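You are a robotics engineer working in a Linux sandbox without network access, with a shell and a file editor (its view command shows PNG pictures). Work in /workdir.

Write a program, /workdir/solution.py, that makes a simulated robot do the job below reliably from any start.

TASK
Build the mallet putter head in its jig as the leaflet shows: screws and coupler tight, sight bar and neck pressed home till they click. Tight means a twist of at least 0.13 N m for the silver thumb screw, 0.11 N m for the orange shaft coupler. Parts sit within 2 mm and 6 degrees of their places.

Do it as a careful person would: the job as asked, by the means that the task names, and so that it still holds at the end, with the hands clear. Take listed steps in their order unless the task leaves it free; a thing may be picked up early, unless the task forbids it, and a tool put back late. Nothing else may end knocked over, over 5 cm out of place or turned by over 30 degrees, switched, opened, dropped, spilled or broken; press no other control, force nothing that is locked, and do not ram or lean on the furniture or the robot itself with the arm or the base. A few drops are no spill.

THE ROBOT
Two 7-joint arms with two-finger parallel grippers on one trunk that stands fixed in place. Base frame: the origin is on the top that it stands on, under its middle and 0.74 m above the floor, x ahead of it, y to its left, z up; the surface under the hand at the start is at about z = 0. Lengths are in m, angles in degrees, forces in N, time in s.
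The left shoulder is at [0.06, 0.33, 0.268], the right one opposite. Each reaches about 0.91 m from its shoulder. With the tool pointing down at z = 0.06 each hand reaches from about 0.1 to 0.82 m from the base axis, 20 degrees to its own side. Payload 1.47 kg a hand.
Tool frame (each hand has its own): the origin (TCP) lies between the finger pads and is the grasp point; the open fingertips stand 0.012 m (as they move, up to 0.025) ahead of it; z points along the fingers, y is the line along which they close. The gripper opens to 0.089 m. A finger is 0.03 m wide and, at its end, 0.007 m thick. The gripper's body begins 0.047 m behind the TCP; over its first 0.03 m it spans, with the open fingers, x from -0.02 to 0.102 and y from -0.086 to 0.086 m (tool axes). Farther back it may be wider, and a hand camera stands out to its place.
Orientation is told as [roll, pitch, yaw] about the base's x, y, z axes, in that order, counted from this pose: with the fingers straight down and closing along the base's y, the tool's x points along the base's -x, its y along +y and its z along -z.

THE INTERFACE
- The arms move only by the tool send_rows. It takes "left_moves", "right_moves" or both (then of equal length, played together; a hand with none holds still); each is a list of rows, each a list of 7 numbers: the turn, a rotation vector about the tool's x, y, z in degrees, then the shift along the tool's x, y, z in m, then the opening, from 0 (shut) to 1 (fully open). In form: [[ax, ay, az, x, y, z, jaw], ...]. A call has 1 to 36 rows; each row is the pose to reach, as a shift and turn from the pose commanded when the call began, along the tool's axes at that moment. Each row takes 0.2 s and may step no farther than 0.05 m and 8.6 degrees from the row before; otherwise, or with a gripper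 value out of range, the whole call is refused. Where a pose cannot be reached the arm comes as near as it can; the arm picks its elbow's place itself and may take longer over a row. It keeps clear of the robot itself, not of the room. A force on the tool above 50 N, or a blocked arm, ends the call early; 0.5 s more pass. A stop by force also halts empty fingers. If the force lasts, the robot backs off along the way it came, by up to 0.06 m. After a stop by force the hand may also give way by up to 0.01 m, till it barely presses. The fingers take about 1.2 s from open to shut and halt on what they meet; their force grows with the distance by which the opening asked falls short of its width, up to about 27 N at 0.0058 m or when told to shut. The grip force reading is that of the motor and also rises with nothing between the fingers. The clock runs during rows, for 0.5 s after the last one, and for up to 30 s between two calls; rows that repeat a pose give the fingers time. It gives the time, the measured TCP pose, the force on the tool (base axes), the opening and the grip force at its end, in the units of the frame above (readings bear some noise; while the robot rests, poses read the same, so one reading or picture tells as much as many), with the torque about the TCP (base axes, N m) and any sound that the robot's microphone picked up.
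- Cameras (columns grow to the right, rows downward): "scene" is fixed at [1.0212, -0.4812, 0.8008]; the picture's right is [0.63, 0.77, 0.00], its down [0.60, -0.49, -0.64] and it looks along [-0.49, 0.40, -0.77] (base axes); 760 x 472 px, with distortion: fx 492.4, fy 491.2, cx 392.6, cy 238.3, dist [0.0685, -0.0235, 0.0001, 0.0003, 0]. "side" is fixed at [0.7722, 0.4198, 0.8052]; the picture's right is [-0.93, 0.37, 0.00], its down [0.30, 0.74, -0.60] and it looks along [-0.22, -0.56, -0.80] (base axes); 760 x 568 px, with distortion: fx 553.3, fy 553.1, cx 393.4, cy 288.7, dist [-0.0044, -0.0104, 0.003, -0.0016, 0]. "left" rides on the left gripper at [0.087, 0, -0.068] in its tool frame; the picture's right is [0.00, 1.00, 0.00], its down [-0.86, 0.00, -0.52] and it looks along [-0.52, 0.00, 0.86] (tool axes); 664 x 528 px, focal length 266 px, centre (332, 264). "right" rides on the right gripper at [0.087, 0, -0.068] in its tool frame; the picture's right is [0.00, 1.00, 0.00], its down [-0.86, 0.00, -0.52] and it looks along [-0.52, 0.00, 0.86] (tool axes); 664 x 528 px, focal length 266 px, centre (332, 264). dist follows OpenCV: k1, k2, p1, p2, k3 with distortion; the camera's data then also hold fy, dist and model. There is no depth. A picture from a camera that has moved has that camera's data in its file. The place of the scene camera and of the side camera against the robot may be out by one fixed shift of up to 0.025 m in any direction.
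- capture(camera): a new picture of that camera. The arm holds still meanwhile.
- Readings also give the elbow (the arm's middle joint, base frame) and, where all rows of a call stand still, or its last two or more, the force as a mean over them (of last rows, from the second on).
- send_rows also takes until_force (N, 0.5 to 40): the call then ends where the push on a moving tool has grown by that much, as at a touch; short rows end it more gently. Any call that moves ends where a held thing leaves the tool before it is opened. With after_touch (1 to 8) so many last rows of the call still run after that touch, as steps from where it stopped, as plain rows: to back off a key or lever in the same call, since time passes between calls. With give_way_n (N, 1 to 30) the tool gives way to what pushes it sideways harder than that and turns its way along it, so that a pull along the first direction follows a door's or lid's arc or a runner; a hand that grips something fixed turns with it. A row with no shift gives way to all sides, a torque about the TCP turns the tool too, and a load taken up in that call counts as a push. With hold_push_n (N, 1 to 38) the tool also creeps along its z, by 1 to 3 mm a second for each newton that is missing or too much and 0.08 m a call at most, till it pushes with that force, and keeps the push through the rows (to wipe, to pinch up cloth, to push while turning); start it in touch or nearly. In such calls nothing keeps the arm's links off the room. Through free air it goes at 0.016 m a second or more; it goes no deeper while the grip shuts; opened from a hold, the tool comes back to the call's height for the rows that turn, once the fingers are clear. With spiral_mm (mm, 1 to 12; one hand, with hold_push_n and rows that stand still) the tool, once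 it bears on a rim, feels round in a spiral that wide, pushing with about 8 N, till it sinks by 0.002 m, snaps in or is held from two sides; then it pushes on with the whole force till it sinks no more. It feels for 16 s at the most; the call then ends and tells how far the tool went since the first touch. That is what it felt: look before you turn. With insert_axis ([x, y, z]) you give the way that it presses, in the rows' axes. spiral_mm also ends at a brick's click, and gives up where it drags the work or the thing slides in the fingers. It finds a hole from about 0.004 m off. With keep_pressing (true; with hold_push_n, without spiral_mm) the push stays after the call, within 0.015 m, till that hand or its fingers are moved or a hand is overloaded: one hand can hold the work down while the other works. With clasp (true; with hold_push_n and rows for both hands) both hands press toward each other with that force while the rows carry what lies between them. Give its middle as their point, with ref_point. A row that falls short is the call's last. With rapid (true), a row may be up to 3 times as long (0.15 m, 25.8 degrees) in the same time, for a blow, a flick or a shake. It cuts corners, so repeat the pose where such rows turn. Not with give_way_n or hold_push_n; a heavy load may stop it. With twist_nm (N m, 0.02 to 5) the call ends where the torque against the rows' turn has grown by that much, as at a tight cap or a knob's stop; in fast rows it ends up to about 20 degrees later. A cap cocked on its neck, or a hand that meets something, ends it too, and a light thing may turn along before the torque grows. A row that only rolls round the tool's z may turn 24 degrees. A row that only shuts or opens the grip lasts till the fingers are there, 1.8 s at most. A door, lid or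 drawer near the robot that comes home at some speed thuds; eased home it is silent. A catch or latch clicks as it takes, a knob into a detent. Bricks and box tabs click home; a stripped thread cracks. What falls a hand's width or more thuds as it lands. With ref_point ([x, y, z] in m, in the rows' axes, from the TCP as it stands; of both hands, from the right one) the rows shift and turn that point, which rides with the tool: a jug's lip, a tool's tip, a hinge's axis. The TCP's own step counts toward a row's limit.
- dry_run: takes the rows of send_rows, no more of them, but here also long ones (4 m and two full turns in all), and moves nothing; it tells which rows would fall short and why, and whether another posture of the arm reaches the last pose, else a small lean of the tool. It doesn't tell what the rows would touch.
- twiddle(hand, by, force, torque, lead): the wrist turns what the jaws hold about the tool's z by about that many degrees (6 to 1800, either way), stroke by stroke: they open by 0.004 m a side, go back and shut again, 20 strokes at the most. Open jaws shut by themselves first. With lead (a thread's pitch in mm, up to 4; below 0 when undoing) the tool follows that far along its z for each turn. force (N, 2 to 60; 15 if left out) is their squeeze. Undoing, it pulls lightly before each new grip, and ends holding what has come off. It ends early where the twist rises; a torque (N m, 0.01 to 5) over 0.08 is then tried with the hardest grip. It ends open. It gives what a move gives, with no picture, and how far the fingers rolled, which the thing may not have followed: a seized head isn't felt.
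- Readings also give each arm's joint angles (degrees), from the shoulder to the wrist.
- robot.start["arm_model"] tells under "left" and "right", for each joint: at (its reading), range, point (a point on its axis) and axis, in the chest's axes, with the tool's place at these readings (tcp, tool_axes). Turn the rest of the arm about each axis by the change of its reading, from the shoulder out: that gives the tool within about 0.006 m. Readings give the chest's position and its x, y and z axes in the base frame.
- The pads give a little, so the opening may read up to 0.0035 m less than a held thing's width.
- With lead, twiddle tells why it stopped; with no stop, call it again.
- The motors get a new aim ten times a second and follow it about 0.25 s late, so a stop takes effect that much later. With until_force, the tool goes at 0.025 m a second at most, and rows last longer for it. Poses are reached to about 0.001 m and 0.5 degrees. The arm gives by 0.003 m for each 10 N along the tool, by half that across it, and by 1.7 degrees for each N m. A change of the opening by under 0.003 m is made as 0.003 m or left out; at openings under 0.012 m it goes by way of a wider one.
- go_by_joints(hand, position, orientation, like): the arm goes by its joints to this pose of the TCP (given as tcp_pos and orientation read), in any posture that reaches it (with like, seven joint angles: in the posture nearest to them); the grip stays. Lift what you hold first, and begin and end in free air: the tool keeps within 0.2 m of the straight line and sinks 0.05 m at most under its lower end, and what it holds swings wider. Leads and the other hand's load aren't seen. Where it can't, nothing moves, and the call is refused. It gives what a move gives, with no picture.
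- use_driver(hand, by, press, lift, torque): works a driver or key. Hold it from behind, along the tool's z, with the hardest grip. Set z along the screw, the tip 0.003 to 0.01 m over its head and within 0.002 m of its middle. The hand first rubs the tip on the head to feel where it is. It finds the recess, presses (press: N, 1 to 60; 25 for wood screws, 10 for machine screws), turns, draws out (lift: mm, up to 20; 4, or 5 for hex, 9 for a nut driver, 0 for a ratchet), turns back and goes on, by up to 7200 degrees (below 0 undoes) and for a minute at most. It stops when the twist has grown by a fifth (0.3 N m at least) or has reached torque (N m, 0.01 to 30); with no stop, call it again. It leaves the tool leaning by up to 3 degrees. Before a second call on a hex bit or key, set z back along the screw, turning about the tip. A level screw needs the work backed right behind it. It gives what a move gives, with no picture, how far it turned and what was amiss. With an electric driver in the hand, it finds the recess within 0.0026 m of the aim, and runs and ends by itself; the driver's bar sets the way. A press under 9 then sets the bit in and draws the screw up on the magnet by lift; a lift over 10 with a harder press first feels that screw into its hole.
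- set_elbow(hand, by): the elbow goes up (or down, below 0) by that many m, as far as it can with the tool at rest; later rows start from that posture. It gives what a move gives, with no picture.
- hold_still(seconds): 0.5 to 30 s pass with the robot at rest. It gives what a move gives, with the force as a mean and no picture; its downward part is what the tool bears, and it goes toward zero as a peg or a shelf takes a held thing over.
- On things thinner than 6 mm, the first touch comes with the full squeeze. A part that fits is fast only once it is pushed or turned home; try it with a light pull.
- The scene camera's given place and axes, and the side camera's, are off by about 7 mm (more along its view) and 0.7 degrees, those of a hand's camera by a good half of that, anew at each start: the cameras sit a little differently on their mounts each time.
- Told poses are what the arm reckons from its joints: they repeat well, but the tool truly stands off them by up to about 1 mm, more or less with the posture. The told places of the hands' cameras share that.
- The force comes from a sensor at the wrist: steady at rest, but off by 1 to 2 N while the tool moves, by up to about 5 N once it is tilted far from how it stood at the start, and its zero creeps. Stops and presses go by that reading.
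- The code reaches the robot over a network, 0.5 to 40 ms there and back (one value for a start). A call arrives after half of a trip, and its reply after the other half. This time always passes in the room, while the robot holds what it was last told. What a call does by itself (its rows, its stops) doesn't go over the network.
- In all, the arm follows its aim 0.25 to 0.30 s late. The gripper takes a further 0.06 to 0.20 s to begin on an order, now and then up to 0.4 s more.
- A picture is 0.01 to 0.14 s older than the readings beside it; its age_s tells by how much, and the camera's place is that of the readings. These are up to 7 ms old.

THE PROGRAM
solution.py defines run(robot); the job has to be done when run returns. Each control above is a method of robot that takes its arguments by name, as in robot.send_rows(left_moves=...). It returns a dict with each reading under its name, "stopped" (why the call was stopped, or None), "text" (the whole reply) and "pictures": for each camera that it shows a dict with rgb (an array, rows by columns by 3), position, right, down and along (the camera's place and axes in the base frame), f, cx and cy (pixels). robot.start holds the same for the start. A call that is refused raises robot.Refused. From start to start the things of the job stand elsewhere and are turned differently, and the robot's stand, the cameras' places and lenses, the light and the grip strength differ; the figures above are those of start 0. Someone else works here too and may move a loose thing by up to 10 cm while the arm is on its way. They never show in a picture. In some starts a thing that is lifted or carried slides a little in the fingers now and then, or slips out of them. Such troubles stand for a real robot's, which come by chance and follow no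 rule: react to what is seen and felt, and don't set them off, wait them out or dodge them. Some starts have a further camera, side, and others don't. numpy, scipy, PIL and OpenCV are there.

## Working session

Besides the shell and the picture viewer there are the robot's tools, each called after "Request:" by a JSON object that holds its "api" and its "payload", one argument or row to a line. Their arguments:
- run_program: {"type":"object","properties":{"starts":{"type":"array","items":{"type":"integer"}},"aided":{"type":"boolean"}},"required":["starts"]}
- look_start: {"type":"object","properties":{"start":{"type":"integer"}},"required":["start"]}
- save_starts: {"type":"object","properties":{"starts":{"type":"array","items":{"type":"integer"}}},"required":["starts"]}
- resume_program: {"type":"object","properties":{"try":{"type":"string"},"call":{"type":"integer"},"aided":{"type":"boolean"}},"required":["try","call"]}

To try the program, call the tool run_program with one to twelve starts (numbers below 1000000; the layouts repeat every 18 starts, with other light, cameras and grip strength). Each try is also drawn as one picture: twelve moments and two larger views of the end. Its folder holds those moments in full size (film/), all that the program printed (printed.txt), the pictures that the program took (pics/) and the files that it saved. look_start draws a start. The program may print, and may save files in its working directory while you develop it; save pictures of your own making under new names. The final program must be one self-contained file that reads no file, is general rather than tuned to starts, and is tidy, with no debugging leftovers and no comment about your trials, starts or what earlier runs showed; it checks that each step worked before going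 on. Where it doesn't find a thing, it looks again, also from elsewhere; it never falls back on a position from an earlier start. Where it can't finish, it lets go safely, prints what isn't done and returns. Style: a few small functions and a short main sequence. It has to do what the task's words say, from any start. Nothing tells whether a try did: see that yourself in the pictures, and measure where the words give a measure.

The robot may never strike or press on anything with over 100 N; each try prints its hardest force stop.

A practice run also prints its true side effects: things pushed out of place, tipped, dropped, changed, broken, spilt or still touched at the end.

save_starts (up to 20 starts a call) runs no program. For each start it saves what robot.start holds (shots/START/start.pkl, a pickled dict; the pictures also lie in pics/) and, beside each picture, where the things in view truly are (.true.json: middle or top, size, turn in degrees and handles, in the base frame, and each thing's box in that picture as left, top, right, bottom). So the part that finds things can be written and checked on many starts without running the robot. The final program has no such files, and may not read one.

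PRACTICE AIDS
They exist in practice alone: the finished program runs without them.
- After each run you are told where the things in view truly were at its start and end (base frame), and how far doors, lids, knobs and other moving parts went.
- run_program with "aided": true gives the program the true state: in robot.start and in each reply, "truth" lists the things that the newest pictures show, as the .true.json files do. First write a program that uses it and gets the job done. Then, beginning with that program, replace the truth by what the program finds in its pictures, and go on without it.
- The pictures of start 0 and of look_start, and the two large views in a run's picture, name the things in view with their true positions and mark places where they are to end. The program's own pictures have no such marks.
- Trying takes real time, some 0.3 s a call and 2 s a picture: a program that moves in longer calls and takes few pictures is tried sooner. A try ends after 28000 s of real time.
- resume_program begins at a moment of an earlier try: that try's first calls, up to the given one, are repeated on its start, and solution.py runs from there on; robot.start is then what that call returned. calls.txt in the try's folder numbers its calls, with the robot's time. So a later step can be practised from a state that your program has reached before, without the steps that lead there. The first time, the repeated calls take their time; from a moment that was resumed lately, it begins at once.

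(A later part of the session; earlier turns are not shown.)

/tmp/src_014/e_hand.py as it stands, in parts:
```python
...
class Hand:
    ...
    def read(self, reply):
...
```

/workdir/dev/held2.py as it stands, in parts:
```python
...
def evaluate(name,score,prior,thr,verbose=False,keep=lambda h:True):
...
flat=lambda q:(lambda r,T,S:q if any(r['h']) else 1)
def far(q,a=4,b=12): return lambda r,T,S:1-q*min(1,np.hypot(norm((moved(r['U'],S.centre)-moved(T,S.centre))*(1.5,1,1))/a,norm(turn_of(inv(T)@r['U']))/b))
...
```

```bash
cd /workdir; cat dev/harness.py; cat dev/lg.sh; cat dev/rv.py; cat dev/leaf.py; cat dev/held2.py; ls runs | tail -30
```

```text
# ---- dev harness
import pickle,time,os,traceback,sys
np.set_printoptions(precision=1,suppress=True,linewidth=200)
RESUME=None; LIMIT=3900; MAXFAIL=5; FAILS=[]
class Spy:
    def __init__(s,robot,n=0): s.r,s.start,s.n,s.log,s.t,s.Refused=robot,robot.start,n,open('log.txt','w',buffering=1),0,robot.Refused
    def __getattr__(s,name):
        def call(**k):
            if time.time()-T0>LIMIT or len(FAILS)>MAXFAIL: note('END by limit'); raise SystemExit('dev limit')
            try: r=getattr(s.r,name)(**k)
            except s.Refused as e:
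                s.n+=1; print(f'  {s.n} REFUSED {name} {e}',file=s.log); raise
            s.n+=1; s.t=r.get('t',s.t); s.last=r
            if name!='capture':
                h=k.get('hand') or ('left' if 'left_moves' in k else 'right')
                opts={a:b for a,b in k.items() if not a.endswith('_moves') and a not in('hand','position','orientation','like','insert_axis')}
                extra=[l for l in r['text'].split('\n') if not l.startswith(('t:','left_','right_','chest','left joints','right joints'))]
                print(f"  {s.n} t={s.t} {name} {h[0]} {opts or ''} p={np.array(r[h+'_tcp_pos'])*1e3} o={np.array(r[h+'_orientation'])} F={np.array(r[h+'_contact_force'])} M={r[h+'_torque']} w={r[h+'_grip_width']*1e3:.1f}/{r[h+'_grasp_force']} j={np.int32(r[h+'_joint angles'])}",*extra,r['stopped'] and name=='twiddle' and 'STOPPED='+r['stopped'] or '',file=s.log)
            return r
        return call
SPY=None; META={}
def note(*a): print(f'[{SPY.n}]',*a,file=SPY.log)
def show(T): return 'None' if T is None else f"{T[:3,3]} tilt {angle(T[:3,2],(0,0,1)):.1f} yaw {np.degrees(np.arctan2(T[1,0],T[0,0])):.1f}"
def hook(owner,name,after=None,before=None,error=None):
    f=owner[name] if isinstance(owner,dict) else getattr(owner,name)
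    def g(*a,**k):
        if before: before(*a,**k)
        try: r=f(*a,**k)
        except Exception as e:
            if error: error(e,*a,**k)
            raise
        if after: after(r,*a,**k)
        return r
    owner.__setitem__(name,g) if isinstance(owner,dict) else setattr(owner,name,g)
def caller(): 
    f=sys._getframe(3)
    while f.f_code.co_name.startswith('<') or f.f_code.co_name=='g': f=f.f_back
    return f.f_code.co_name
def on_look(p,h):
    p.n=SPY.n; raw=SPY.last['pictures'][h.name]
    cv2.imwrite(f'p{SPY.n}.png',raw['rgb'][:,:,::-1])
    META[SPY.n]=dict(hand=h.name,tool=p.tool,mount=p.mount,grippers=p.grippers,white=p.white,f=raw['f'],cx=raw['cx'],cy=raw['cy'],state=state(JOB),truth=SPY.last.get('truth'))
    pickle.dump(META[SPY.n],open(f'p{SPY.n}.pkl','wb'))
def state(job):
    ix=lambda p:None if p is None else job.things.index(p)
    return dict(T=[t.T for t in job.things],flags=[{k:getattr(t,k) for k in('near','home','jammed','rests') if hasattr(t,k)} for t in job.things],hands=[dict(mount=h.mount,white=h.white,opening=h.opening,part=ix(h.part),grip=h.grip and tuple(h.grip),aim=h.aim) for h in job.hands])
def checkpoint(job,tag):
    pickle.dump(state(job),open(f'ck{SPY.n}.pkl','wb')); note('CHECKPOINT',tag,f't {SPY.t} real {time.time()-T0:.0f} cpu {time.process_time():.0f}')
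def restore(job,f):
    s=pickle.load(open(f,'rb'))
    for t,T,fl in zip(job.things,s['T'],s['flags']): t.T=T; t.__dict__.update(fl)
    for h,d in zip(job.hands,s['hands']):
        h.__dict__.update(d); h.part=None if d['part'] is None else job.things[d['part']]; h.grip=d['grip'] and Grip(*d['grip'])
def gdesc(g): return g and f"w{g.width:g}+{g.opening-g.width:g} tilt{angle(g.tool[:3,2],(0,0,-1)):.0f} at{g.tool[:3,3]} final={g.final}"
G=globals()
hook(Hand,'look',on_look)
hook(G,'find',lambda r,t,*a:note('find',t.name,f'{r[0]:.2f}',show(r[1])))
hook(G,'choose_grip',lambda r,h,p,t:note('grip',p.name,h.name,f'{r[0]:.1f}',gdesc(r[2]),'->',r[3] and gdesc(r[3][1])))
def on_refine(r,shape,T,*a,**k):
    c=caller()
    if c not in('fit','calibrate_by_fingers'): note('refine in',c,f'share {share(r[1]):.2f} n={len(r[1])} moved',moved(r[0],shape.centre)-moved(T,shape.centre),turn_of(r[0]@inv(T)),show(r[0]))
hook(G,'refine',on_refine)
def on_locate(r,t,*a):
    if caller()!='find': note('locate',t.name,f'{r[0]:.2f}',show(r[1]),'moved',r[1] is not None and t.T is not None and moved(r[1],t.shape.centre)-t.centre)
hook(G,'locate',on_locate)
def on_fit(r,t,T,*a,**k):
    if caller()=='check': FITS.append(r)
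FITS=[]
hook(G,'fit',on_fit)
def on_check(r,j,h,p):
    if FITS:
        s,T=max(FITS,key=first); note('check',p.name,f'{s:.2f}',(inv(p.seat)@T)[:3,3],turn_of(inv(p.seat)@T),'home',p.home); FITS.clear()
hook(Job,'check',on_check,error=on_check)
hook(G,'right_way_up',lambda r,s,T,p:note('way up',show(r)))
hook(G,'in_fingers',lambda r,p,T,v:note('in_fingers',p.name,f'{r[0]:.2f} slid',moved(r[1],p.shape.centre)-moved(T,p.shape.centre),turn_of(r[1]@inv(T))))
hook(Hand,'wrench',lambda r,h,t:note(f'wrench {t:.3f}',r))
hook(Job,'line_up',lambda r,j,h:note('tool',r[0][:3,3],'short',r[1]))
hook(Job,'press_down',lambda r,j,h,p:note('pressed',p.name,'top at',(p.seat[2,3]+p.shape.high[2]+fingertip(0)).round(1)))
hook(Job,'assemble',lambda r,j,p:checkpoint(j,'placed '+p.name))
hook(Job,'set_up',lambda r,j:checkpoint(j,'setup'))
hook(Job,'pick_up',lambda r,j,p:checkpoint(j,'picked '+p.name))
hook(Job,'fetch',lambda r,j,p:checkpoint(j,'fetched '+p.name))
hook(G,'calibrate_by_jig',lambda r,m,T,p:note('calibrated',(inv(m)@r[0])[:3,3],turn_of(inv(m)@r[0]).round(2).tolist(),show(r[1])))
hook(Job,'put_aside',lambda r,j,h:note('PUT ASIDE'))
def on_fail(e,j,p):
    FAILS.append(e); note('FAILED',repr(e)); print(f'[{SPY.n}] t={SPY.t}',str(e)[:90])
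    if not isinstance(e,j.troubles): traceback.print_exc(file=SPY.log)
hook(Job,'step',error=on_fail); hook(Job,'recover',lambda r,j,*a,**k:checkpoint(j,'recovered'),error=lambda e,j,p,**k:on_fail(e,j,p))
def on_job(r,job,robot):
    global JOB
    JOB=job
    if RESUME:
        restore(job,f'/workdir/runs/{RESUME[0]}/ck{RESUME[1]}.pkl'); job.set_up=lambda:None
        f=job.assemble; job.assemble=lambda p:None if p.home else f(p)
hook(Job,'__init__',on_job)
real_run=run
def run(robot):
    global SPY,T0
    T0=time.time(); SPY=Spy(robot,RESUME[1] if RESUME else 0)
    try: real_run(SPY)
    except SystemExit as e: print(e)
    import resource; note('END',[p.name for p in JOB.parts if not p.home],f'real {time.time()-T0:.0f} rss',resource.getrusage(0).ru_maxrss//1024)
#!/bin/bash
# lg.sh run from to : compact log between call numbers
awk -v a=$2 -v b=$3 '{n=$1; gsub(/[\[\]]/,"",n); if(n+0>=a && n+0<=b) print}' /workdir/runs/$1/log.txt | sed -E 's/send_rows //; s/ j=\[[^]]*\]//; s/; the commanded pose.*//; s/STOPPED=.*//; s/ +/ /g; s/\(right hand\)|\(left hand\)//; s/.force.: 15, .lead.: 0.8//; s/the force on the tool changed by as much as was asked/FORCE/; s/0+2\}/}/' | cut -c1-${4:-230}
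# run viewer helpers
exec(open('/workdir/dev/tk.py').read())
import os
TH=make_things()
def rd(run): return glob.glob(f'/workdir/runs/{run:03d}_*')[0] if isinstance(run,int) else '/workdir/runs/'+run
def P(run,n):
    d=rd(run); m=pickle.load(open(f'{d}/p{n}.pkl','rb')); m['rgb']=cv2.imread(f'{d}/p{n}.png')[:,:,::-1].copy()
    p=Picture(m,m['tool'],m['mount'],m['grippers'],m['white']); p.raw=m['rgb']; p.state=m['state']; p.hand=m['hand']; p.n=n; p.truth=m.get('truth'); return p
def world(st):
    for t,T in zip(TH,st['T']): t.T=T
    return TH
def cropat(p,at,r=30,size=400,items=()):
    c=moved(inv(p.camera),np.array(at,float)); u=p.pixels(c); R=r*p.f/c[2]; s=size/(2*R)
    A=np.array([[s,0,size/2-s*u[0]],[0,s,size/2-s*u[1]]])
    im=cv2.warpAffine(p.raw[:,:,::-1],A,(size,size),flags=cv2.INTER_CUBIC)
    for it in items:
        idx,px,n=p.outline(it[0],inv(p.camera)@it[1],it[2] if len(it)>2 else ())
        for q in px@A[:,:2].T+A[:,2]: cv2.circle(im,tuple(np.int32(np.round(q*16))),14,(255,0,255),-1,cv2.LINE_AA,4)
    cv2.putText(im,str(p.n),(3,14),0,.5,(0,255,255),1)
    return im
def show(T): return 'None' if T is None else f"{T[:3,3]} tilt {angle(T[:3,2],(0,0,1)):.1f} yaw {np.degrees(np.arctan2(T[1,0],T[0,0])):.1f}"
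import re
def picsof(r): return sorted(int(os.path.basename(f)[1:-4]) for f in glob.glob(f'{rd(r)}/p[0-9]*.pkl'))
def marks(r,pat): return [int(n) for n in re.findall(r'\[(\d+)\] '+pat,open(f'{rd(r)}/log.txt').read())]
def before(r,n,c=3): return [P(r,m) for m in [m for m in picsof(r) if m<=n][-c:]]
exec(open('/workdir/dev/rv.py').read())
LEAF={0:(245,-21,103),1:(260,-8,81),2:(241,73,91),3:(261,69,100),4:(247,101,87),5:(226,20,99),6:(246,108,88),7:(258,196,92),8:(260,154,79),9:(189,20,87),10:(239,-116,90),11:(248,39,90),12:(243,59,79),13:(260,-25,98),14:(296,94,101),15:(265,-16,88),16:(252,-29,85),17:(199,2,90)}
def clearance(T,w,lay,top):
    x,y,a=LEAF[lay]; q=moved(inv(pose((x,y,0),(0,0,a-90)))@T,edge_points(gripper_boxes(round(w))))
    A,B=np.array([96.,0]),np.array([top,265.]); d=B-A; u=q[:,[0,2]]-A; t=np.clip(u@d/(d@d),0,1); e=u-t[:,None]*d
    side=np.sign(e@[d[1],-d[0]]); dist=norm(e,axis=1); dy=np.maximum(abs(q[:,1])-210,0)
    return np.where((side<0)&(t<1)&(dy==0),-dist,np.hypot(np.where((side<0)&(t<1),0,dist),dy)).min()
if __name__=='__main__':
    p=P('014_start32',6); L=pose((296,94,0),(0,0,11))
    for top in (0,-30,-60,-90):
        u=p.pixels(moved(inv(p.camera)@L,np.array([[96+(top-96)*k,-210,265*k] for k in np.linspace(0,.8,50)]))); print(top,np.interp(660,u[:,0],u[:,1]))
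    for d in sorted(glob.glob(f'/workdir/runs/{sys.argv[1]}_*')):
        lay=int(d.split('start')[1])%18; out=[]
        for l in open(d+'/log.txt'):
            m=re.match(r'\s+(\d+) t=.* p=\[(.*?)\] o=\[(.*?)\].* w=(\S+)/',l)
            if m: T=rpyT(np.array(m[3].split(),float),np.array(m[2].split(),float)/1e3); out.append((round(clearance(T,float(m[4]),lay,float(sys.argv[2]))),int(m[1])))
        print(d[-11:],lay,sorted(out)[:6])
exec(open('/workdir/dev/rv.py').read())
D=sum((pickle.load(open(f'/tmp/held{k}.pkl','rb')) for k in(0,1)),[])
def evaluate(name,score,prior,thr,verbose=False,keep=lambda h:True):
    bad=np.zeros(4,int); per=collections.Counter(); n=0
    for c,res in D:
        S=TH[c['part']].shape
        if 'bar' in c['line'] and c['tilt']>90: continue
        n+=1
        tt=min(c['tilt'],180-c['tilt']); real=norm(c['off'])>2.3 or abs(tt-c['etilt'])>6
        true=moved(c['T'],S.centre)+(c['off'] if real else 0)
        for k,(pert,T,rows) in enumerate(res):
            if real and k: continue
            s,U=max(((score(r)*prior(r,T,S),r['U']) for r in rows if keep(r['h'])),key=first)
            if s<thr or (norm(moved(U,S.centre)-moved(T,S.centre))<2.2 and norm(turn_of(inv(T)@U))<8): U=T
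            e=moved(U,S.centre)-true; et=abs(angle((c['tool']@U)[:3,2],Z)-(tt if real else c['etilt']))
            if abs(e[0])>2 or abs(e[2])>2.8 or et>7:
                bad[k]+=1; per[TH[c['part']].name.split()[-1],k]+=1
                if verbose and k==0: print('   ',c['run'],c['n'],TH[c['part']].name,'real' if real else '',f'{s:.2f}',e,round(et))
    print(name,n,bad,dict((k,v) for k,v in sorted(per.items()) if v>2) if verbose else '')
flat=lambda q:(lambda r,T,S:q if any(r['h']) else 1)
def far(q,a=4,b=12): return lambda r,T,S:1-q*min(1,np.hypot(norm((moved(r['U'],S.centre)-moved(T,S.centre))*(1.5,1,1))/a,norm(turn_of(inv(T)@r['U']))/b))
if __name__=='__main__':
  evaluate('old',lambda r:r['old']*r['col'],flat(.82),.6,True)
  for base in (0,.1,.3):
    for cst in (2,6):
      for q in (.1,.2,.3):
        evaluate(f'w base{base} c{cst} q{q}',lambda r:(r['f']@(r['w']**2+base))/((r['w']**2+base).sum()+cst),far(q),.2)
006_start9
007_start0
008_start0
008_start2
009_start0
009_start2
010_start0
011_start0
011_start12
011_start17
011_start2
011_start3
011_start5
012_start0
012_start12
012_start17
012_start3
012_start4
012_start9
013_start0
014_start12
014_start20
014_start22
014_start25
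014_start26
014_start28
014_start31
014_start32
014_start34
014_start35
```

```bash
cd /workdir; cat dev/held1.py; cat dev/held.py; cat dev/replay.py; cat dev/tk.py | head -40; cat dev/par.sh
```

```text
# refines all hypotheses for own-camera cases with perturbed expectations; stores features
exec(open('/workdir/dev/rv.py').read())
import time
C=[c for c in pickle.load(open('/workdir/dev/held.pkl','rb')) if c['own']]; k=int(sys.argv[1]); out=[]
rng=np.random.default_rng(k)
for c in C[k::2]:
    part=TH[c['part']]; S=part.shape; p=P(c['run'],c['ns'][0]); v=p.relative_to(p.tool); res=[]
    for pert in ((0,0,0),(0,-4,0),(rng.choice([-3.5,3.5]),-1,0),(0,0,rng.choice([-13,13]))):
        T=nudged(c['T'],S.centre,np.array([pert[0],0,pert[1],0,pert[2],0.])); rows=[]
        for x,z,tilt in grid((0,3,-3),(0,3,6),(0,15,-15)):
            U,found=refine(S,nudged(T,S.centre,np.array([x,0,z,0,tilt,0.])),[v],spread=(1.5,1,2,1.5,4,1.5))
            index,pixels,normals=v.outline(S,inv(v.camera)@U); miss,clear=v.nearest_edges(pixels,normals,1.5) if len(index) else (np.zeros(0),)*2
            old=found.sum()/(0.7*len(found)+0.1*(~S.smooth).sum())/part.look.enough
            rows.append(dict(h=(x,z,tilt),U=U,old=old,col=plausible(part,U,[v],[]),f=clear*np.exp(-(miss/.9)**2),w=abs(normals[:,1]),a=abs(S.along[index]@U[1,:3]),dist=norm(moved(inv(v.camera)@U,S.points[index]),axis=1)))
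        res.append((pert,T,rows))
    out.append((c,res))
pickle.dump(out,open(f'/tmp/held{k}.pkl','wb'))
# collects in-hand cases with truth: (run, call, part index, expected T in tool frame, views, true slide)
exec(open('/workdir/dev/rv.py').read())
def cases(pattern='/workdir/runs/01[24]_*'):
    for d in sorted(glob.glob(pattern)):
        R=os.path.basename(d); lines=open(d+'/log.txt').read().split('\n'); pics=picsof(R)
        for k,l in enumerate(lines):
            m=re.match(r'\[(\d+)\] in_fingers',l)
            if not m: continue
            own='line_up' in lines[k-1]; ns=[n for n in pics if n<=int(m[1])][-(1 if own else 3):]
            st=pickle.load(open(f'{d}/p{ns[-1]}.pkl','rb')); hi=[i for i,h in enumerate(st['state']['hands']) if h['part'] is not None][0]; h=st['state']['hands'][hi]
            tool=st['tool'] if own else st['grippers'][1][0]; part=TH[h['part']]; T=inv(h['grip'][1]); c=moved(tool@T,part.shape.centre)
            tr=[t for t in st['truth'] or [] if part.name.split()[-1] in t['name'] and 'board' not in t['name']]
            tr=min(tr,key=lambda t:norm(np.array(t['centre'])*1e3-c),default=None)
            off=None if tr is None or norm(np.array(tr['centre'])*1e3-c)>15 else (np.array(tr['centre'])*1e3-c)@tool[:3,:3]
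            yield dict(run=R,n=int(m[1]),ns=ns,own=own,part=h['part'],T=T,tool=tool,off=off,tilt=tr and tr.get('tilt'),etilt=angle((tool@T)[:3,2],Z),line=l,width=h['grip'][2])
if __name__=='__main__':
    C=list(cases()); pickle.dump(C,open('/workdir/dev/held.pkl','wb')); print(len(C),sum(c['off'] is not None for c in C))
    for c in C:
        if c['off'] is not None and (norm(c['off'])>2.2 or c['own'] and abs(c['tilt']-c['etilt'])>3): print(c['run'][2:],'own' if c['own'] else 'ho ',c['off'].round(1),c['tilt'],round(c['etilt']),c['line'].replace('in_fingers ',''))
# replays set_up on saved pictures of runs: python3 dev/replay.py 012_start4 ...
exec(open('/workdir/dev/rv.py').read())
import json,time
class FakeRobot:
    start=pickle.load(open('shots/0/start.pkl','rb')); Refused=KeyError
Hand.move=Hand.swing=Job.park=lambda *a,**k:None
def truths(n):
    seen={}
    for f in glob.glob(f'shots/{n%18}/pics/*true.json'):
        for t in json.load(open(f))['things']: seen[(t['name'],tuple(t.get('centre',t.get('top'))))]=t
    return list(seen.values())
f0=find
def find(thing,pictures,known):
    t0=time.time(); s,T=f0(thing,pictures,known); word=thing.name.split()[-1] if 'weight' not in thing.name or 'board' in thing.name else thing.name.split()[0]
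    if 'board' in thing.name: word=thing.name
    c=[np.array(t['centre'])*1e3 for t in TR if word in t['name'] and ('board' in word)==('board' in t['name'])]
    e=min([norm((x-moved(T,thing.shape.centre))[:2]) for x in c],default=-1) if T is not None else 99
    print(f"{thing.name.replace('thumb ','').replace(' weight','')} {s:.2f}"+(f' ERR{e:.0f}' if e>(3 if thing.name!='neck' else 8) else '')+(f' {time.time()-t0:.0f}s' if time.time()-t0>8 else ''),end='; ',flush=True); return s,T
for r in sys.argv[1:]:
    ns=iter(picsof(r)); TR=truths(int(r.split('start')[1])); print('\n'+r,end=': ')
    for n in picsof(r)[:26]:
        for t in pickle.load(open(f'{rd(r)}/p{n}.pkl','rb')).get('truth') or []: TR.append(t)
    def view(job,hand,T):
        p=P(r,next(ns)); assert p.hand==hand.name; p.mount,p.white=hand.mount,hand.white; LAST.append(p); return p
    LAST=[]; Job.view=view; Job.search=lambda j,t:print('MISSING',t.name,end='; ')
    job=Job(FakeRobot)
    try: job.set_up()
    except AssertionError: print('out of step')
    for name,pics in ((10,LAST[-7:]),(12,LAST[-7:]),(3,LAST[6:13])):
        t=copy.copy(job.things[name]); t.T=None; s,T=f0(t,pics,job.known()); print(f'FALSE {t.name[-6:]} {s:.2f}',np.int32(T[:3,3]) if s>.8 else '',end='; ')
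    pickle.dump([t.T for t in job.things],open(f'dev/setup_{r}.pkl','wb'))
# dev toolkit: loads src/*.py into one namespace
import glob,pickle,sys
from scipy.spatial import cKDTree
for _f in sorted(glob.glob('/workdir/src/[a-y]_*.py')): exec(compile(open(_f).read(),_f,'exec'))
def rpyT(o,p): 
    T=np.eye(4); T[:3,:3]=Rotation.from_euler('xyz',o,degrees=True).as_matrix(); T=T@DOWN; T[:3,3]=np.array(p)*1e3; return T
M0=placed(spin(y=-31.15)@spin(z=90),(87,0,-68))
def camT(c):
    C=np.eye(4); U,_,Vt=np.linalg.svd(np.c_[c['right'],c['down'],c['along']]); C[:3,:3]=U@Vt; C[:3,3]=np.array(c['position'])*1e3; return C
def loadp(f,mode='tool'):
    r=pickle.load(open(f,'rb')); h=list(r['pictures'])[0]; c=r['pictures'][h]
    C=camT(c); tool=C@inv(M0); told=tool
    if 'state' in r:
        s=r['state']; told=rpyT(s[h+'_orientation'],s[h+'_tcp_pos'])
        if mode=='tool': tool=told
    g=[(tool,gripper_boxes(88.7))] if 'gripper_boxes' in globals() else []
    p=Picture(c,tool,M0.copy(),g); p.raw=c['rgb']; p.told=told; p.toldcam=C; p.state=r.get('state'); p.name=f; return p
def draw(p,items,scale=3,crop=None,pad=25):
    img=cv2.resize(p.raw[:,:,::-1],None,fx=scale,fy=scale,interpolation=cv2.INTER_CUBIC); allp=[]
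    for it in items:
        shape,T=it[:2]
        idx,px,n=p.outline(shape,inv(p.camera)@T,it[2] if len(it)>2 else ()); allp.append(px)
        for u in (px+.5)*scale-.5: cv2.circle(img,tuple(np.int32(np.round(u*16))),12,(255,0,255),-1,cv2.LINE_AA,4)
    if crop:
        c=(p.pixels(moved(inv(p.camera)@items[0][1],items[0][0].centre))*scale).astype(int); r=int(crop*scale)
        img=cv2.getRectSubPix(img,(2*r,2*r),(float(c[0]),float(c[1])))
    return img
def ortho(p,T,x0,x1,y0,y1,s):
    X,Y=np.meshgrid(np.arange(x0,x1,s),np.arange(y0,y1,s),indexing='ij'); P=moved(T,np.dstack([X,Y,X*0]))
    uv=p.pixels(moved(inv(p.camera),P)).astype(np.float32)
    im=cv2.remap(p.raw[:,:,::-1].copy(),uv[...,0],uv[...,1],cv2.INTER_CUBIC).astype(np.float32)
    im[~p.covers(P.reshape(-1,3)).reshape(X.shape)]=np.nan
    return im
def gridimg(im,x0,y0,s,g=5):
    im=np.ascontiguousarray(np.nan_to_num(im).clip(0,255).astype(np.uint8)); ov=im.copy()
    for x in np.arange(np.ceil(x0/g)*g,x0+im.shape[0]*s,g):
        r=int(round((x-x0)/s)); ov[min(r,im.shape[0]-1)]=(0,0,255); cv2.putText(im,f'{x:g}',(0,r),0,.4,(0,160,0),1)
    for y in np.arange(np.ceil(y0/g)*g,y0+im.shape[1]*s,g):
        c=int(round((y-y0)/s)); ov[:,min(c,im.shape[1]-1)]=(0,0,255); cv2.putText(im,f'{y:g}',(c,12),0,.4,(0,160,0),1)
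    return cv2.addWeighted(im,.75,ov,.25,0)
#!/bin/bash
# par.sh script "args1" "args2"
export OMP_NUM_THREADS=1 OPENBLAS_NUM_THREADS=1; cd /workdir
python3 $1 $2 > /tmp/a.txt 2>&1 & python3 $1 $3 > /tmp/b.txt 2>&1; wait; cat /tmp/a.txt /tmp/b.txt
```

```bash
cd /workdir; grep -h "refine in line_up" runs/014_*/log.txt | awk '{print}' | cut -c1-140 | sed -n '1,60p'
```

```text
[74] refine in line_up share 0.56 n=2953 moved [0.1 0.1 0.2] [ 0.   0.  -0.2] [530.3  40.1   0.3] tilt 0.0 yaw -0.1
[121] refine in line_up share 0.47 n=3023 moved [-0.6 -0.2 -0.4] [-0.1  0.   0.2] [529.7  39.9  -0.3] tilt 0.1 yaw 0.1
[151] refine in line_up share 0.58 n=2498 moved [ 0.4 -0.1  0. ] [ 0.  -0.  -0.2] [530.1  39.8   0.1] tilt 0.1 yaw -0.1
[196] refine in line_up share 0.57 n=2623 moved [0.1 0.4 0.2] [-0.1 -0.1  0.2] [530.2  40.2   0.3] tilt 0.1 yaw 0.1
[242] refine in line_up share 0.54 n=3025 moved [ 0.5 -0.4  0.2] [ 0.   0.  -0.1] [530.7  39.8   0.3] tilt 0.0 yaw 0.0
[273] refine in line_up share 0.56 n=2993 moved [-0.5 -0.1 -0.1] [-0.   0.1 -0.1] [530.1  39.7  -0. ] tilt 0.1 yaw -0.1
[302] refine in line_up share 0.37 n=2696 moved [ 0.1  0.2 -0. ] [-0.   0.  -0.1] [530.2  39.9   0. ] tilt 0.0 yaw -0.2
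[345] refine in line_up share 0.65 n=1445 moved [ 0.  -0.1  0. ] [ 0.1 -0.   0.1] [530.3  39.8   0.1] tilt 0.1 yaw -0.1
[447] refine in line_up share 0.64 n=1865 moved [-0.  -0.1 -0.3] [0. 0. 0.] [530.3  39.7  -0.2] tilt 0.0 yaw -0.1
[492] refine in line_up share 0.49 n=1187 moved [ 0.2  0.3 -0.2] [-0.   0.  -1.4] [530.4  40.1  30.9] tilt 0.0 yaw -1.5
[514] refine in line_up share 0.58 n=2382 moved [0.5 0.6 0.3] [ 0.  -0.1  0.1] [530.8  40.3   0.4] tilt 0.1 yaw 0.0
[551] refine in line_up share 0.42 n=780 moved [-0.  -0.7  0.3] [-0.  -0.  -0.6] [561.8  82.7  18.6] tilt 0.0 yaw -0.6
[609] refine in line_up share 0.37 n=613 moved [-0.2 -0.1 -0.7] [-0.   0.   0.6] [561.6  82.5  17.6] tilt 0.0 yaw -0.0
[74] refine in line_up share 0.47 n=3243 moved [-0.2 -0.4 -0.4] [-0.   0.   0.1] [529.9  89.8  -0.5] tilt 0.0 yaw -0.0
[104] refine in line_up share 0.58 n=3174 moved [-0.2  0.5 -0.1] [ 0.  -0.  -0.1] [529.7  90.3  -0.2] tilt 0.0 yaw -0.2
[134] refine in line_up share 0.54 n=2865 moved [ 0.3 -0.9 -0.1] [-0.   0.   0.1] [530.   89.4  -0.2] tilt 0.0 yaw -0.1
[163] refine in line_up share 0.53 n=2691 moved [-0.   0.1 -0.1] [-0.1 -0.   0. ] [530.   89.5  -0.2] tilt 0.1 yaw -0.1
[192] refine in line_up share 0.52 n=3230 moved [ 0.   0.1 -0.2] [ 0.1 -0.   0.1] [530.   89.6  -0.3] tilt 0.1 yaw 0.0
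[221] refine in line_up share 0.50 n=3208 moved [-0.  -0.2  0.1] [ 0.  -0.  -0.1] [530.   89.5   0. ] tilt 0.0 yaw -0.1
[250] refine in line_up share 0.40 n=2976 moved [ 0.1  0.1 -0.2] [-0.  0.  0.] [530.1  89.5  -0.3] tilt 0.0 yaw -0.1
[332] refine in line_up share 0.58 n=1587 moved [-0.  -0.  -0.1] [ 0. -0. -0.] [530.1  89.5  -0.2] tilt 0.1 yaw -0.1
[407] refine in line_up share 0.51 n=2034 moved [-0.1 -0.1 -0.3] [ 0.  0. -0.] [530.   89.4  -0.4] tilt 0.0 yaw -0.1
[452] refine in line_up share 0.47 n=1187 moved [ 0.4 -0.5 -0.2] [ 0.  -0.  -0.4] [530.5  89.   30.8] tilt 0.0 yaw -0.4
[473] refine in line_up share 0.57 n=2367 moved [0.5 0.5 0.5] [ 0. -0. -0.] [530.5  89.9   0.4] tilt 0.0 yaw -0.2
[495] refine in line_up share 0.40 n=867 moved [-1.7  0.3  0.3] [-0.   0.   1.4] [560.  132.9  18.5] tilt 0.0 yaw 1.3
[551] refine in line_up share 0.34 n=656 moved [-0.1  0.  -0.3] [-0.   0.   0.7] [559.9 132.9  17.9] tilt 0.0 yaw 2.0
[186] refine in line_up share 0.54 n=3277 moved [0.6 0.6 1.9] [ 0.1  0.  -0. ] [530.6 140.7   1.9] tilt 0.1 yaw 0.0
[74] refine in line_up share 0.55 n=3301 moved [-0.3  0.1  0.2] [ 0.   0.1 -0. ] [530.  139.8   0.2] tilt 0.1 yaw -0.0
[130] refine in line_up share 0.62 n=2854 moved [0.3 0.6 0.5] [ 0. -0. -0.] [530.3 140.4   0.4] tilt 0.0 yaw -0.1
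[159] refine in line_up share 0.63 n=2602 moved [ 0.1 -0.4  0.1] [-0.  0.  0.] [530.4 140.    0.1] tilt 0.0 yaw -0.0
[188] refine in line_up share 0.57 n=2539 moved [0.1 0.1 0.3] [-0.1  0.  -0.1] [530.5 140.    0.3] tilt 0.1 yaw -0.1
[217] refine in line_up share 0.61 n=3188 moved [ 0.  -0.1  0.2] [ 0.  -0.   0.1] [530.6 139.9   0.2] tilt 0.0 yaw -0.0
[246] refine in line_up share 0.53 n=2966 moved [-0.2  0.2  0.1] [-0.  -0.   0.1] [530.4 140.1   0.1] tilt 0.0 yaw 0.0
[276] refine in line_up share 0.42 n=2979 moved [-0.3  0.1  0.1] [-0.   0.1 -0.1] [530.1 140.2   0. ] tilt 0.1 yaw -0.1
[318] refine in line_up share 0.70 n=1459 moved [ 0.3 -0.1  0.2] [ 0.1 -0.   0.1] [530.4 140.1   0.2] tilt 0.1 yaw 0.0
[375] refine in line_up share 0.64 n=1885 moved [-0.1  0.1  0.4] [-0.  -0.  -0.1] [530.3 140.2   0.3] tilt 0.0 yaw -0.1
[408] refine in line_up share 0.49 n=1227 moved [ 0.2  0.  -0.2] [-0.   0.  -0.2] [530.3 140.2  30.8] tilt 0.0 yaw -0.3
[455] refine in line_up share 0.58 n=2302 moved [-0.1 -0.4  0.4] [ 0. -0.  0.] [530.2 139.9   0.4] tilt 0.0 yaw -0.0
[507] refine in line_up share 0.41 n=823 moved [ 0.4 -0.   0.5] [ 0.  -0.  -0.4] [561.6 182.9  18.8] tilt 0.0 yaw -0.4
[579] refine in line_up share 0.36 n=635 moved [ 0.2  0.2 -0.2] [-0.  -0.   0.8] [561.8 182.9  18.1] tilt 0.0 yaw 0.4
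[74] refine in line_up share 0.55 n=3191 moved [-0.1  0.7 -0.1] [-0.1  0.  -0. ] [529.7  40.5  -0.1] tilt 0.1 yaw -0.0
[104] refine in line_up share 0.54 n=3086 moved [-0.1 -0.6 -0.2] [-0. -0.  0.] [529.7  39.9  -0.2] tilt 0.0 yaw 0.0
[133] refine in line_up share 0.58 n=2734 moved [-0.2  0.3 -0.3] [0.1 0.  0. ] [529.4  40.2  -0.3] tilt 0.1 yaw 0.0
[162] refine in line_up share 0.53 n=2639 moved [ 0.2  0.3 -0.1] [ 0.  -0.  -0.1] [529.6  40.4  -0.1] tilt 0.0 yaw -0.1
[192] refine in line_up share 0.52 n=3052 moved [-0.3 -0.2 -0.3] [ 0.1 -0.   0.2] [529.4  40.3  -0.3] tilt 0.1 yaw 0.1
[222] refine in line_up share 0.48 n=2974 moved [ 0.1 -0.   0. ] [-0.  -0.   0.1] [529.5  40.2   0. ] tilt 0.0 yaw 0.2
[251] refine in line_up share 0.38 n=2903 moved [ 0.2 -0.1 -0.2] [ 0.   0.1 -0. ] [529.7  40.1  -0.2] tilt 0.1 yaw 0.2
[308] refine in line_up share 0.68 n=1494 moved [-0.4  0.1 -0.6] [-0.  -0.  -0.1] [529.2  40.2  -0.6] tilt 0.0 yaw 0.1
[461] refine in line_up share 0.60 n=1939 moved [ 0.1 -0.1 -0.5] [-0.  0. -0.] [529.4  40.2  -0.5] tilt 0.0 yaw 0.0
[534] refine in line_up share 0.53 n=1224 moved [ 0.2  0.3 -0.4] [ 0.  -0.  -1.1] [529.9  40.4  30.6] tilt 0.0 yaw -0.9
[74] refine in line_up share 0.60 n=3243 moved [-0.1  0.2  0.3] [ 0. -0. -0.] [530.  -59.6   0.4] tilt 0.1 yaw -0.0
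[104] refine in line_up share 0.56 n=3109 moved [ 0.1 -0.5  0.1] [0.1 0.1 0.1] [530.1 -60.1   0.1] tilt 0.1 yaw 0.1
[133] refine in line_up share 0.61 n=2761 moved [0.  0.  0.2] [ 0.1  0.  -0.1] [530.1 -60.    0.2] tilt 0.1 yaw 0.0
[162] refine in line_up share 0.61 n=2673 moved [0.1 0.2 0.1] [ 0. -0. -0.] [530.2 -59.8   0.2] tilt 0.0 yaw 0.0
[191] refine in line_up share 0.63 n=3010 moved [ 0.  -0.1  0.2] [ 0.  -0.   0.1] [530.2 -59.9   0.3] tilt 0.0 yaw 0.1
[220] refine in line_up share 0.63 n=2981 moved [-0.3  0.2  0.1] [ 0.  -0.1 -0. ] [529.9 -59.8   0.1] tilt 0.1 yaw 0.1
[249] refine in line_up share 0.45 n=2917 moved [0.  0.1 0.3] [ 0.1 -0.   0. ] [529.9 -59.7   0.3] tilt 0.1 yaw 0.1
[307] refine in line_up share 0.71 n=1512 moved [ 0.3 -0.1  0.1] [ 0.  -0.1 -0.1] [530.2 -59.8   0.1] tilt 0.1 yaw 0.0
[371] refine in line_up share 0.63 n=1976 moved [-0.1  0.2  0.1] [ 0. -0. -0.] [530.1 -59.6   0.2] tilt 0.0 yaw -0.0
[420] refine in line_up share 0.57 n=1213 moved [ 0.7  0.1 -0.1] [ 0. -0. -0.] [530.6 -59.6  30.9] tilt 0.0 yaw 0.0
```

```bash
cd /workdir; ls -la /tmp/held*.pkl; cat > /tmp/h3.py <<'E'
exec(open('/workdir/dev/held2.py').read().split("if __name__")[0])
evaluate('old',lambda r:r['old']*r['col'],flat(.82),.6)
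evaluate('w',lambda r:(r['f']@(r['w']**2+.3))/((r['w']**2+.3).sum()+6),far(.2),.2,True)
for base in (.1,.2,.4):
  for q in (.15,.2,.3):
    for thr in (.2,.28):
      evaluate(f'a {base} {q} {thr}',lambda r:(r['f']@(r['a']+base))/((r['a']+base).sum()+6),far(q),thr,base==.2 and q==.2 and thr==.2)
E
timeout 500 python3 /tmp/h3.py
```

```text
-rw-r--r-- 1 agent agent 47984698 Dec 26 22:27 /tmp/held0.pkl
-rw-r--r-- 1 agent agent 42412208 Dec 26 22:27 /tmp/held1.pkl
old 168 [ 6 79 78 77] 
    012_start3 121 damper  0.43 [ 2.89 -0.2  -0.25] 14
    014_start35 200 damper real 0.42 [ 4.28 -0.52 -0.76] 1
w 168 [ 2 39 45 41] {('damper', 1): 6, ('damper', 2): 11, ('damper', 3): 7, ('ferrule', 1): 8, ('ferrule', 2): 6, ('ferrule', 3): 6, ('insert', 1): 5, ('insert', 2): 7, ('insert', 3): 4, ('neck', 1): 6, ('neck', 2): 8, ('neck', 3): 3, ('screw', 2): 3, ('screw', 3): 9, ('weight', 1): 11, ('weight', 2): 9, ('weight', 3): 11}
a 0.1 0.15 0.2 168 [ 6 42 36 39] 
a 0.1 0.15 0.28 168 [ 6 42 36 40] 
a 0.1 0.2 0.2 168 [ 2 42 44 47] 
a 0.1 0.2 0.28 168 [ 2 42 44 51] 
a 0.1 0.3 0.2 168 [ 2 41 54 63] 
a 0.1 0.3 0.28 168 [ 3 47 57 69] 
a 0.2 0.15 0.2 168 [ 5 41 35 33] 
a 0.2 0.15 0.28 168 [ 5 41 35 33] 
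    012_start0 74 face insert  0.40 [-2.1   0.3   1.28] 1
    012_start3 121 damper  0.41 [ 2.89 -0.2  -0.25] 14
a 0.2 0.2 0.2 168 [ 2 40 44 42] {('damper', 1): 5, ('damper', 2): 11, ('damper', 3): 7, ('ferrule', 1): 8, ('ferrule', 2): 6, ('ferrule', 3): 5, ('insert', 1): 6, ('insert', 2): 7, ('insert', 3): 4, ('neck', 1): 5, ('neck', 2): 8, ('neck', 3): 5, ('screw', 1): 3, ('screw', 3): 9, ('weight', 1): 11, ('weight', 2): 9, ('weight', 3): 11}
a 0.2 0.2 0.28 168 [ 2 41 44 43] 
a 0.2 0.3 0.2 168 [ 2 44 54 59] 
a 0.2 0.3 0.28 168 [ 3 46 54 62] 
a 0.4 0.15 0.2 168 [ 5 39 39 36] 
a 0.4 0.15 0.28 168 [ 5 39 39 37] 
a 0.4 0.2 0.2 168 [ 2 41 45 46] 
a 0.4 0.2 0.28 168 [ 2 41 45 47] 
a 0.4 0.3 0.2 168 [ 3 43 60 67] 
a 0.4 0.3 0.28 168 [ 4 45 60 70] 
```

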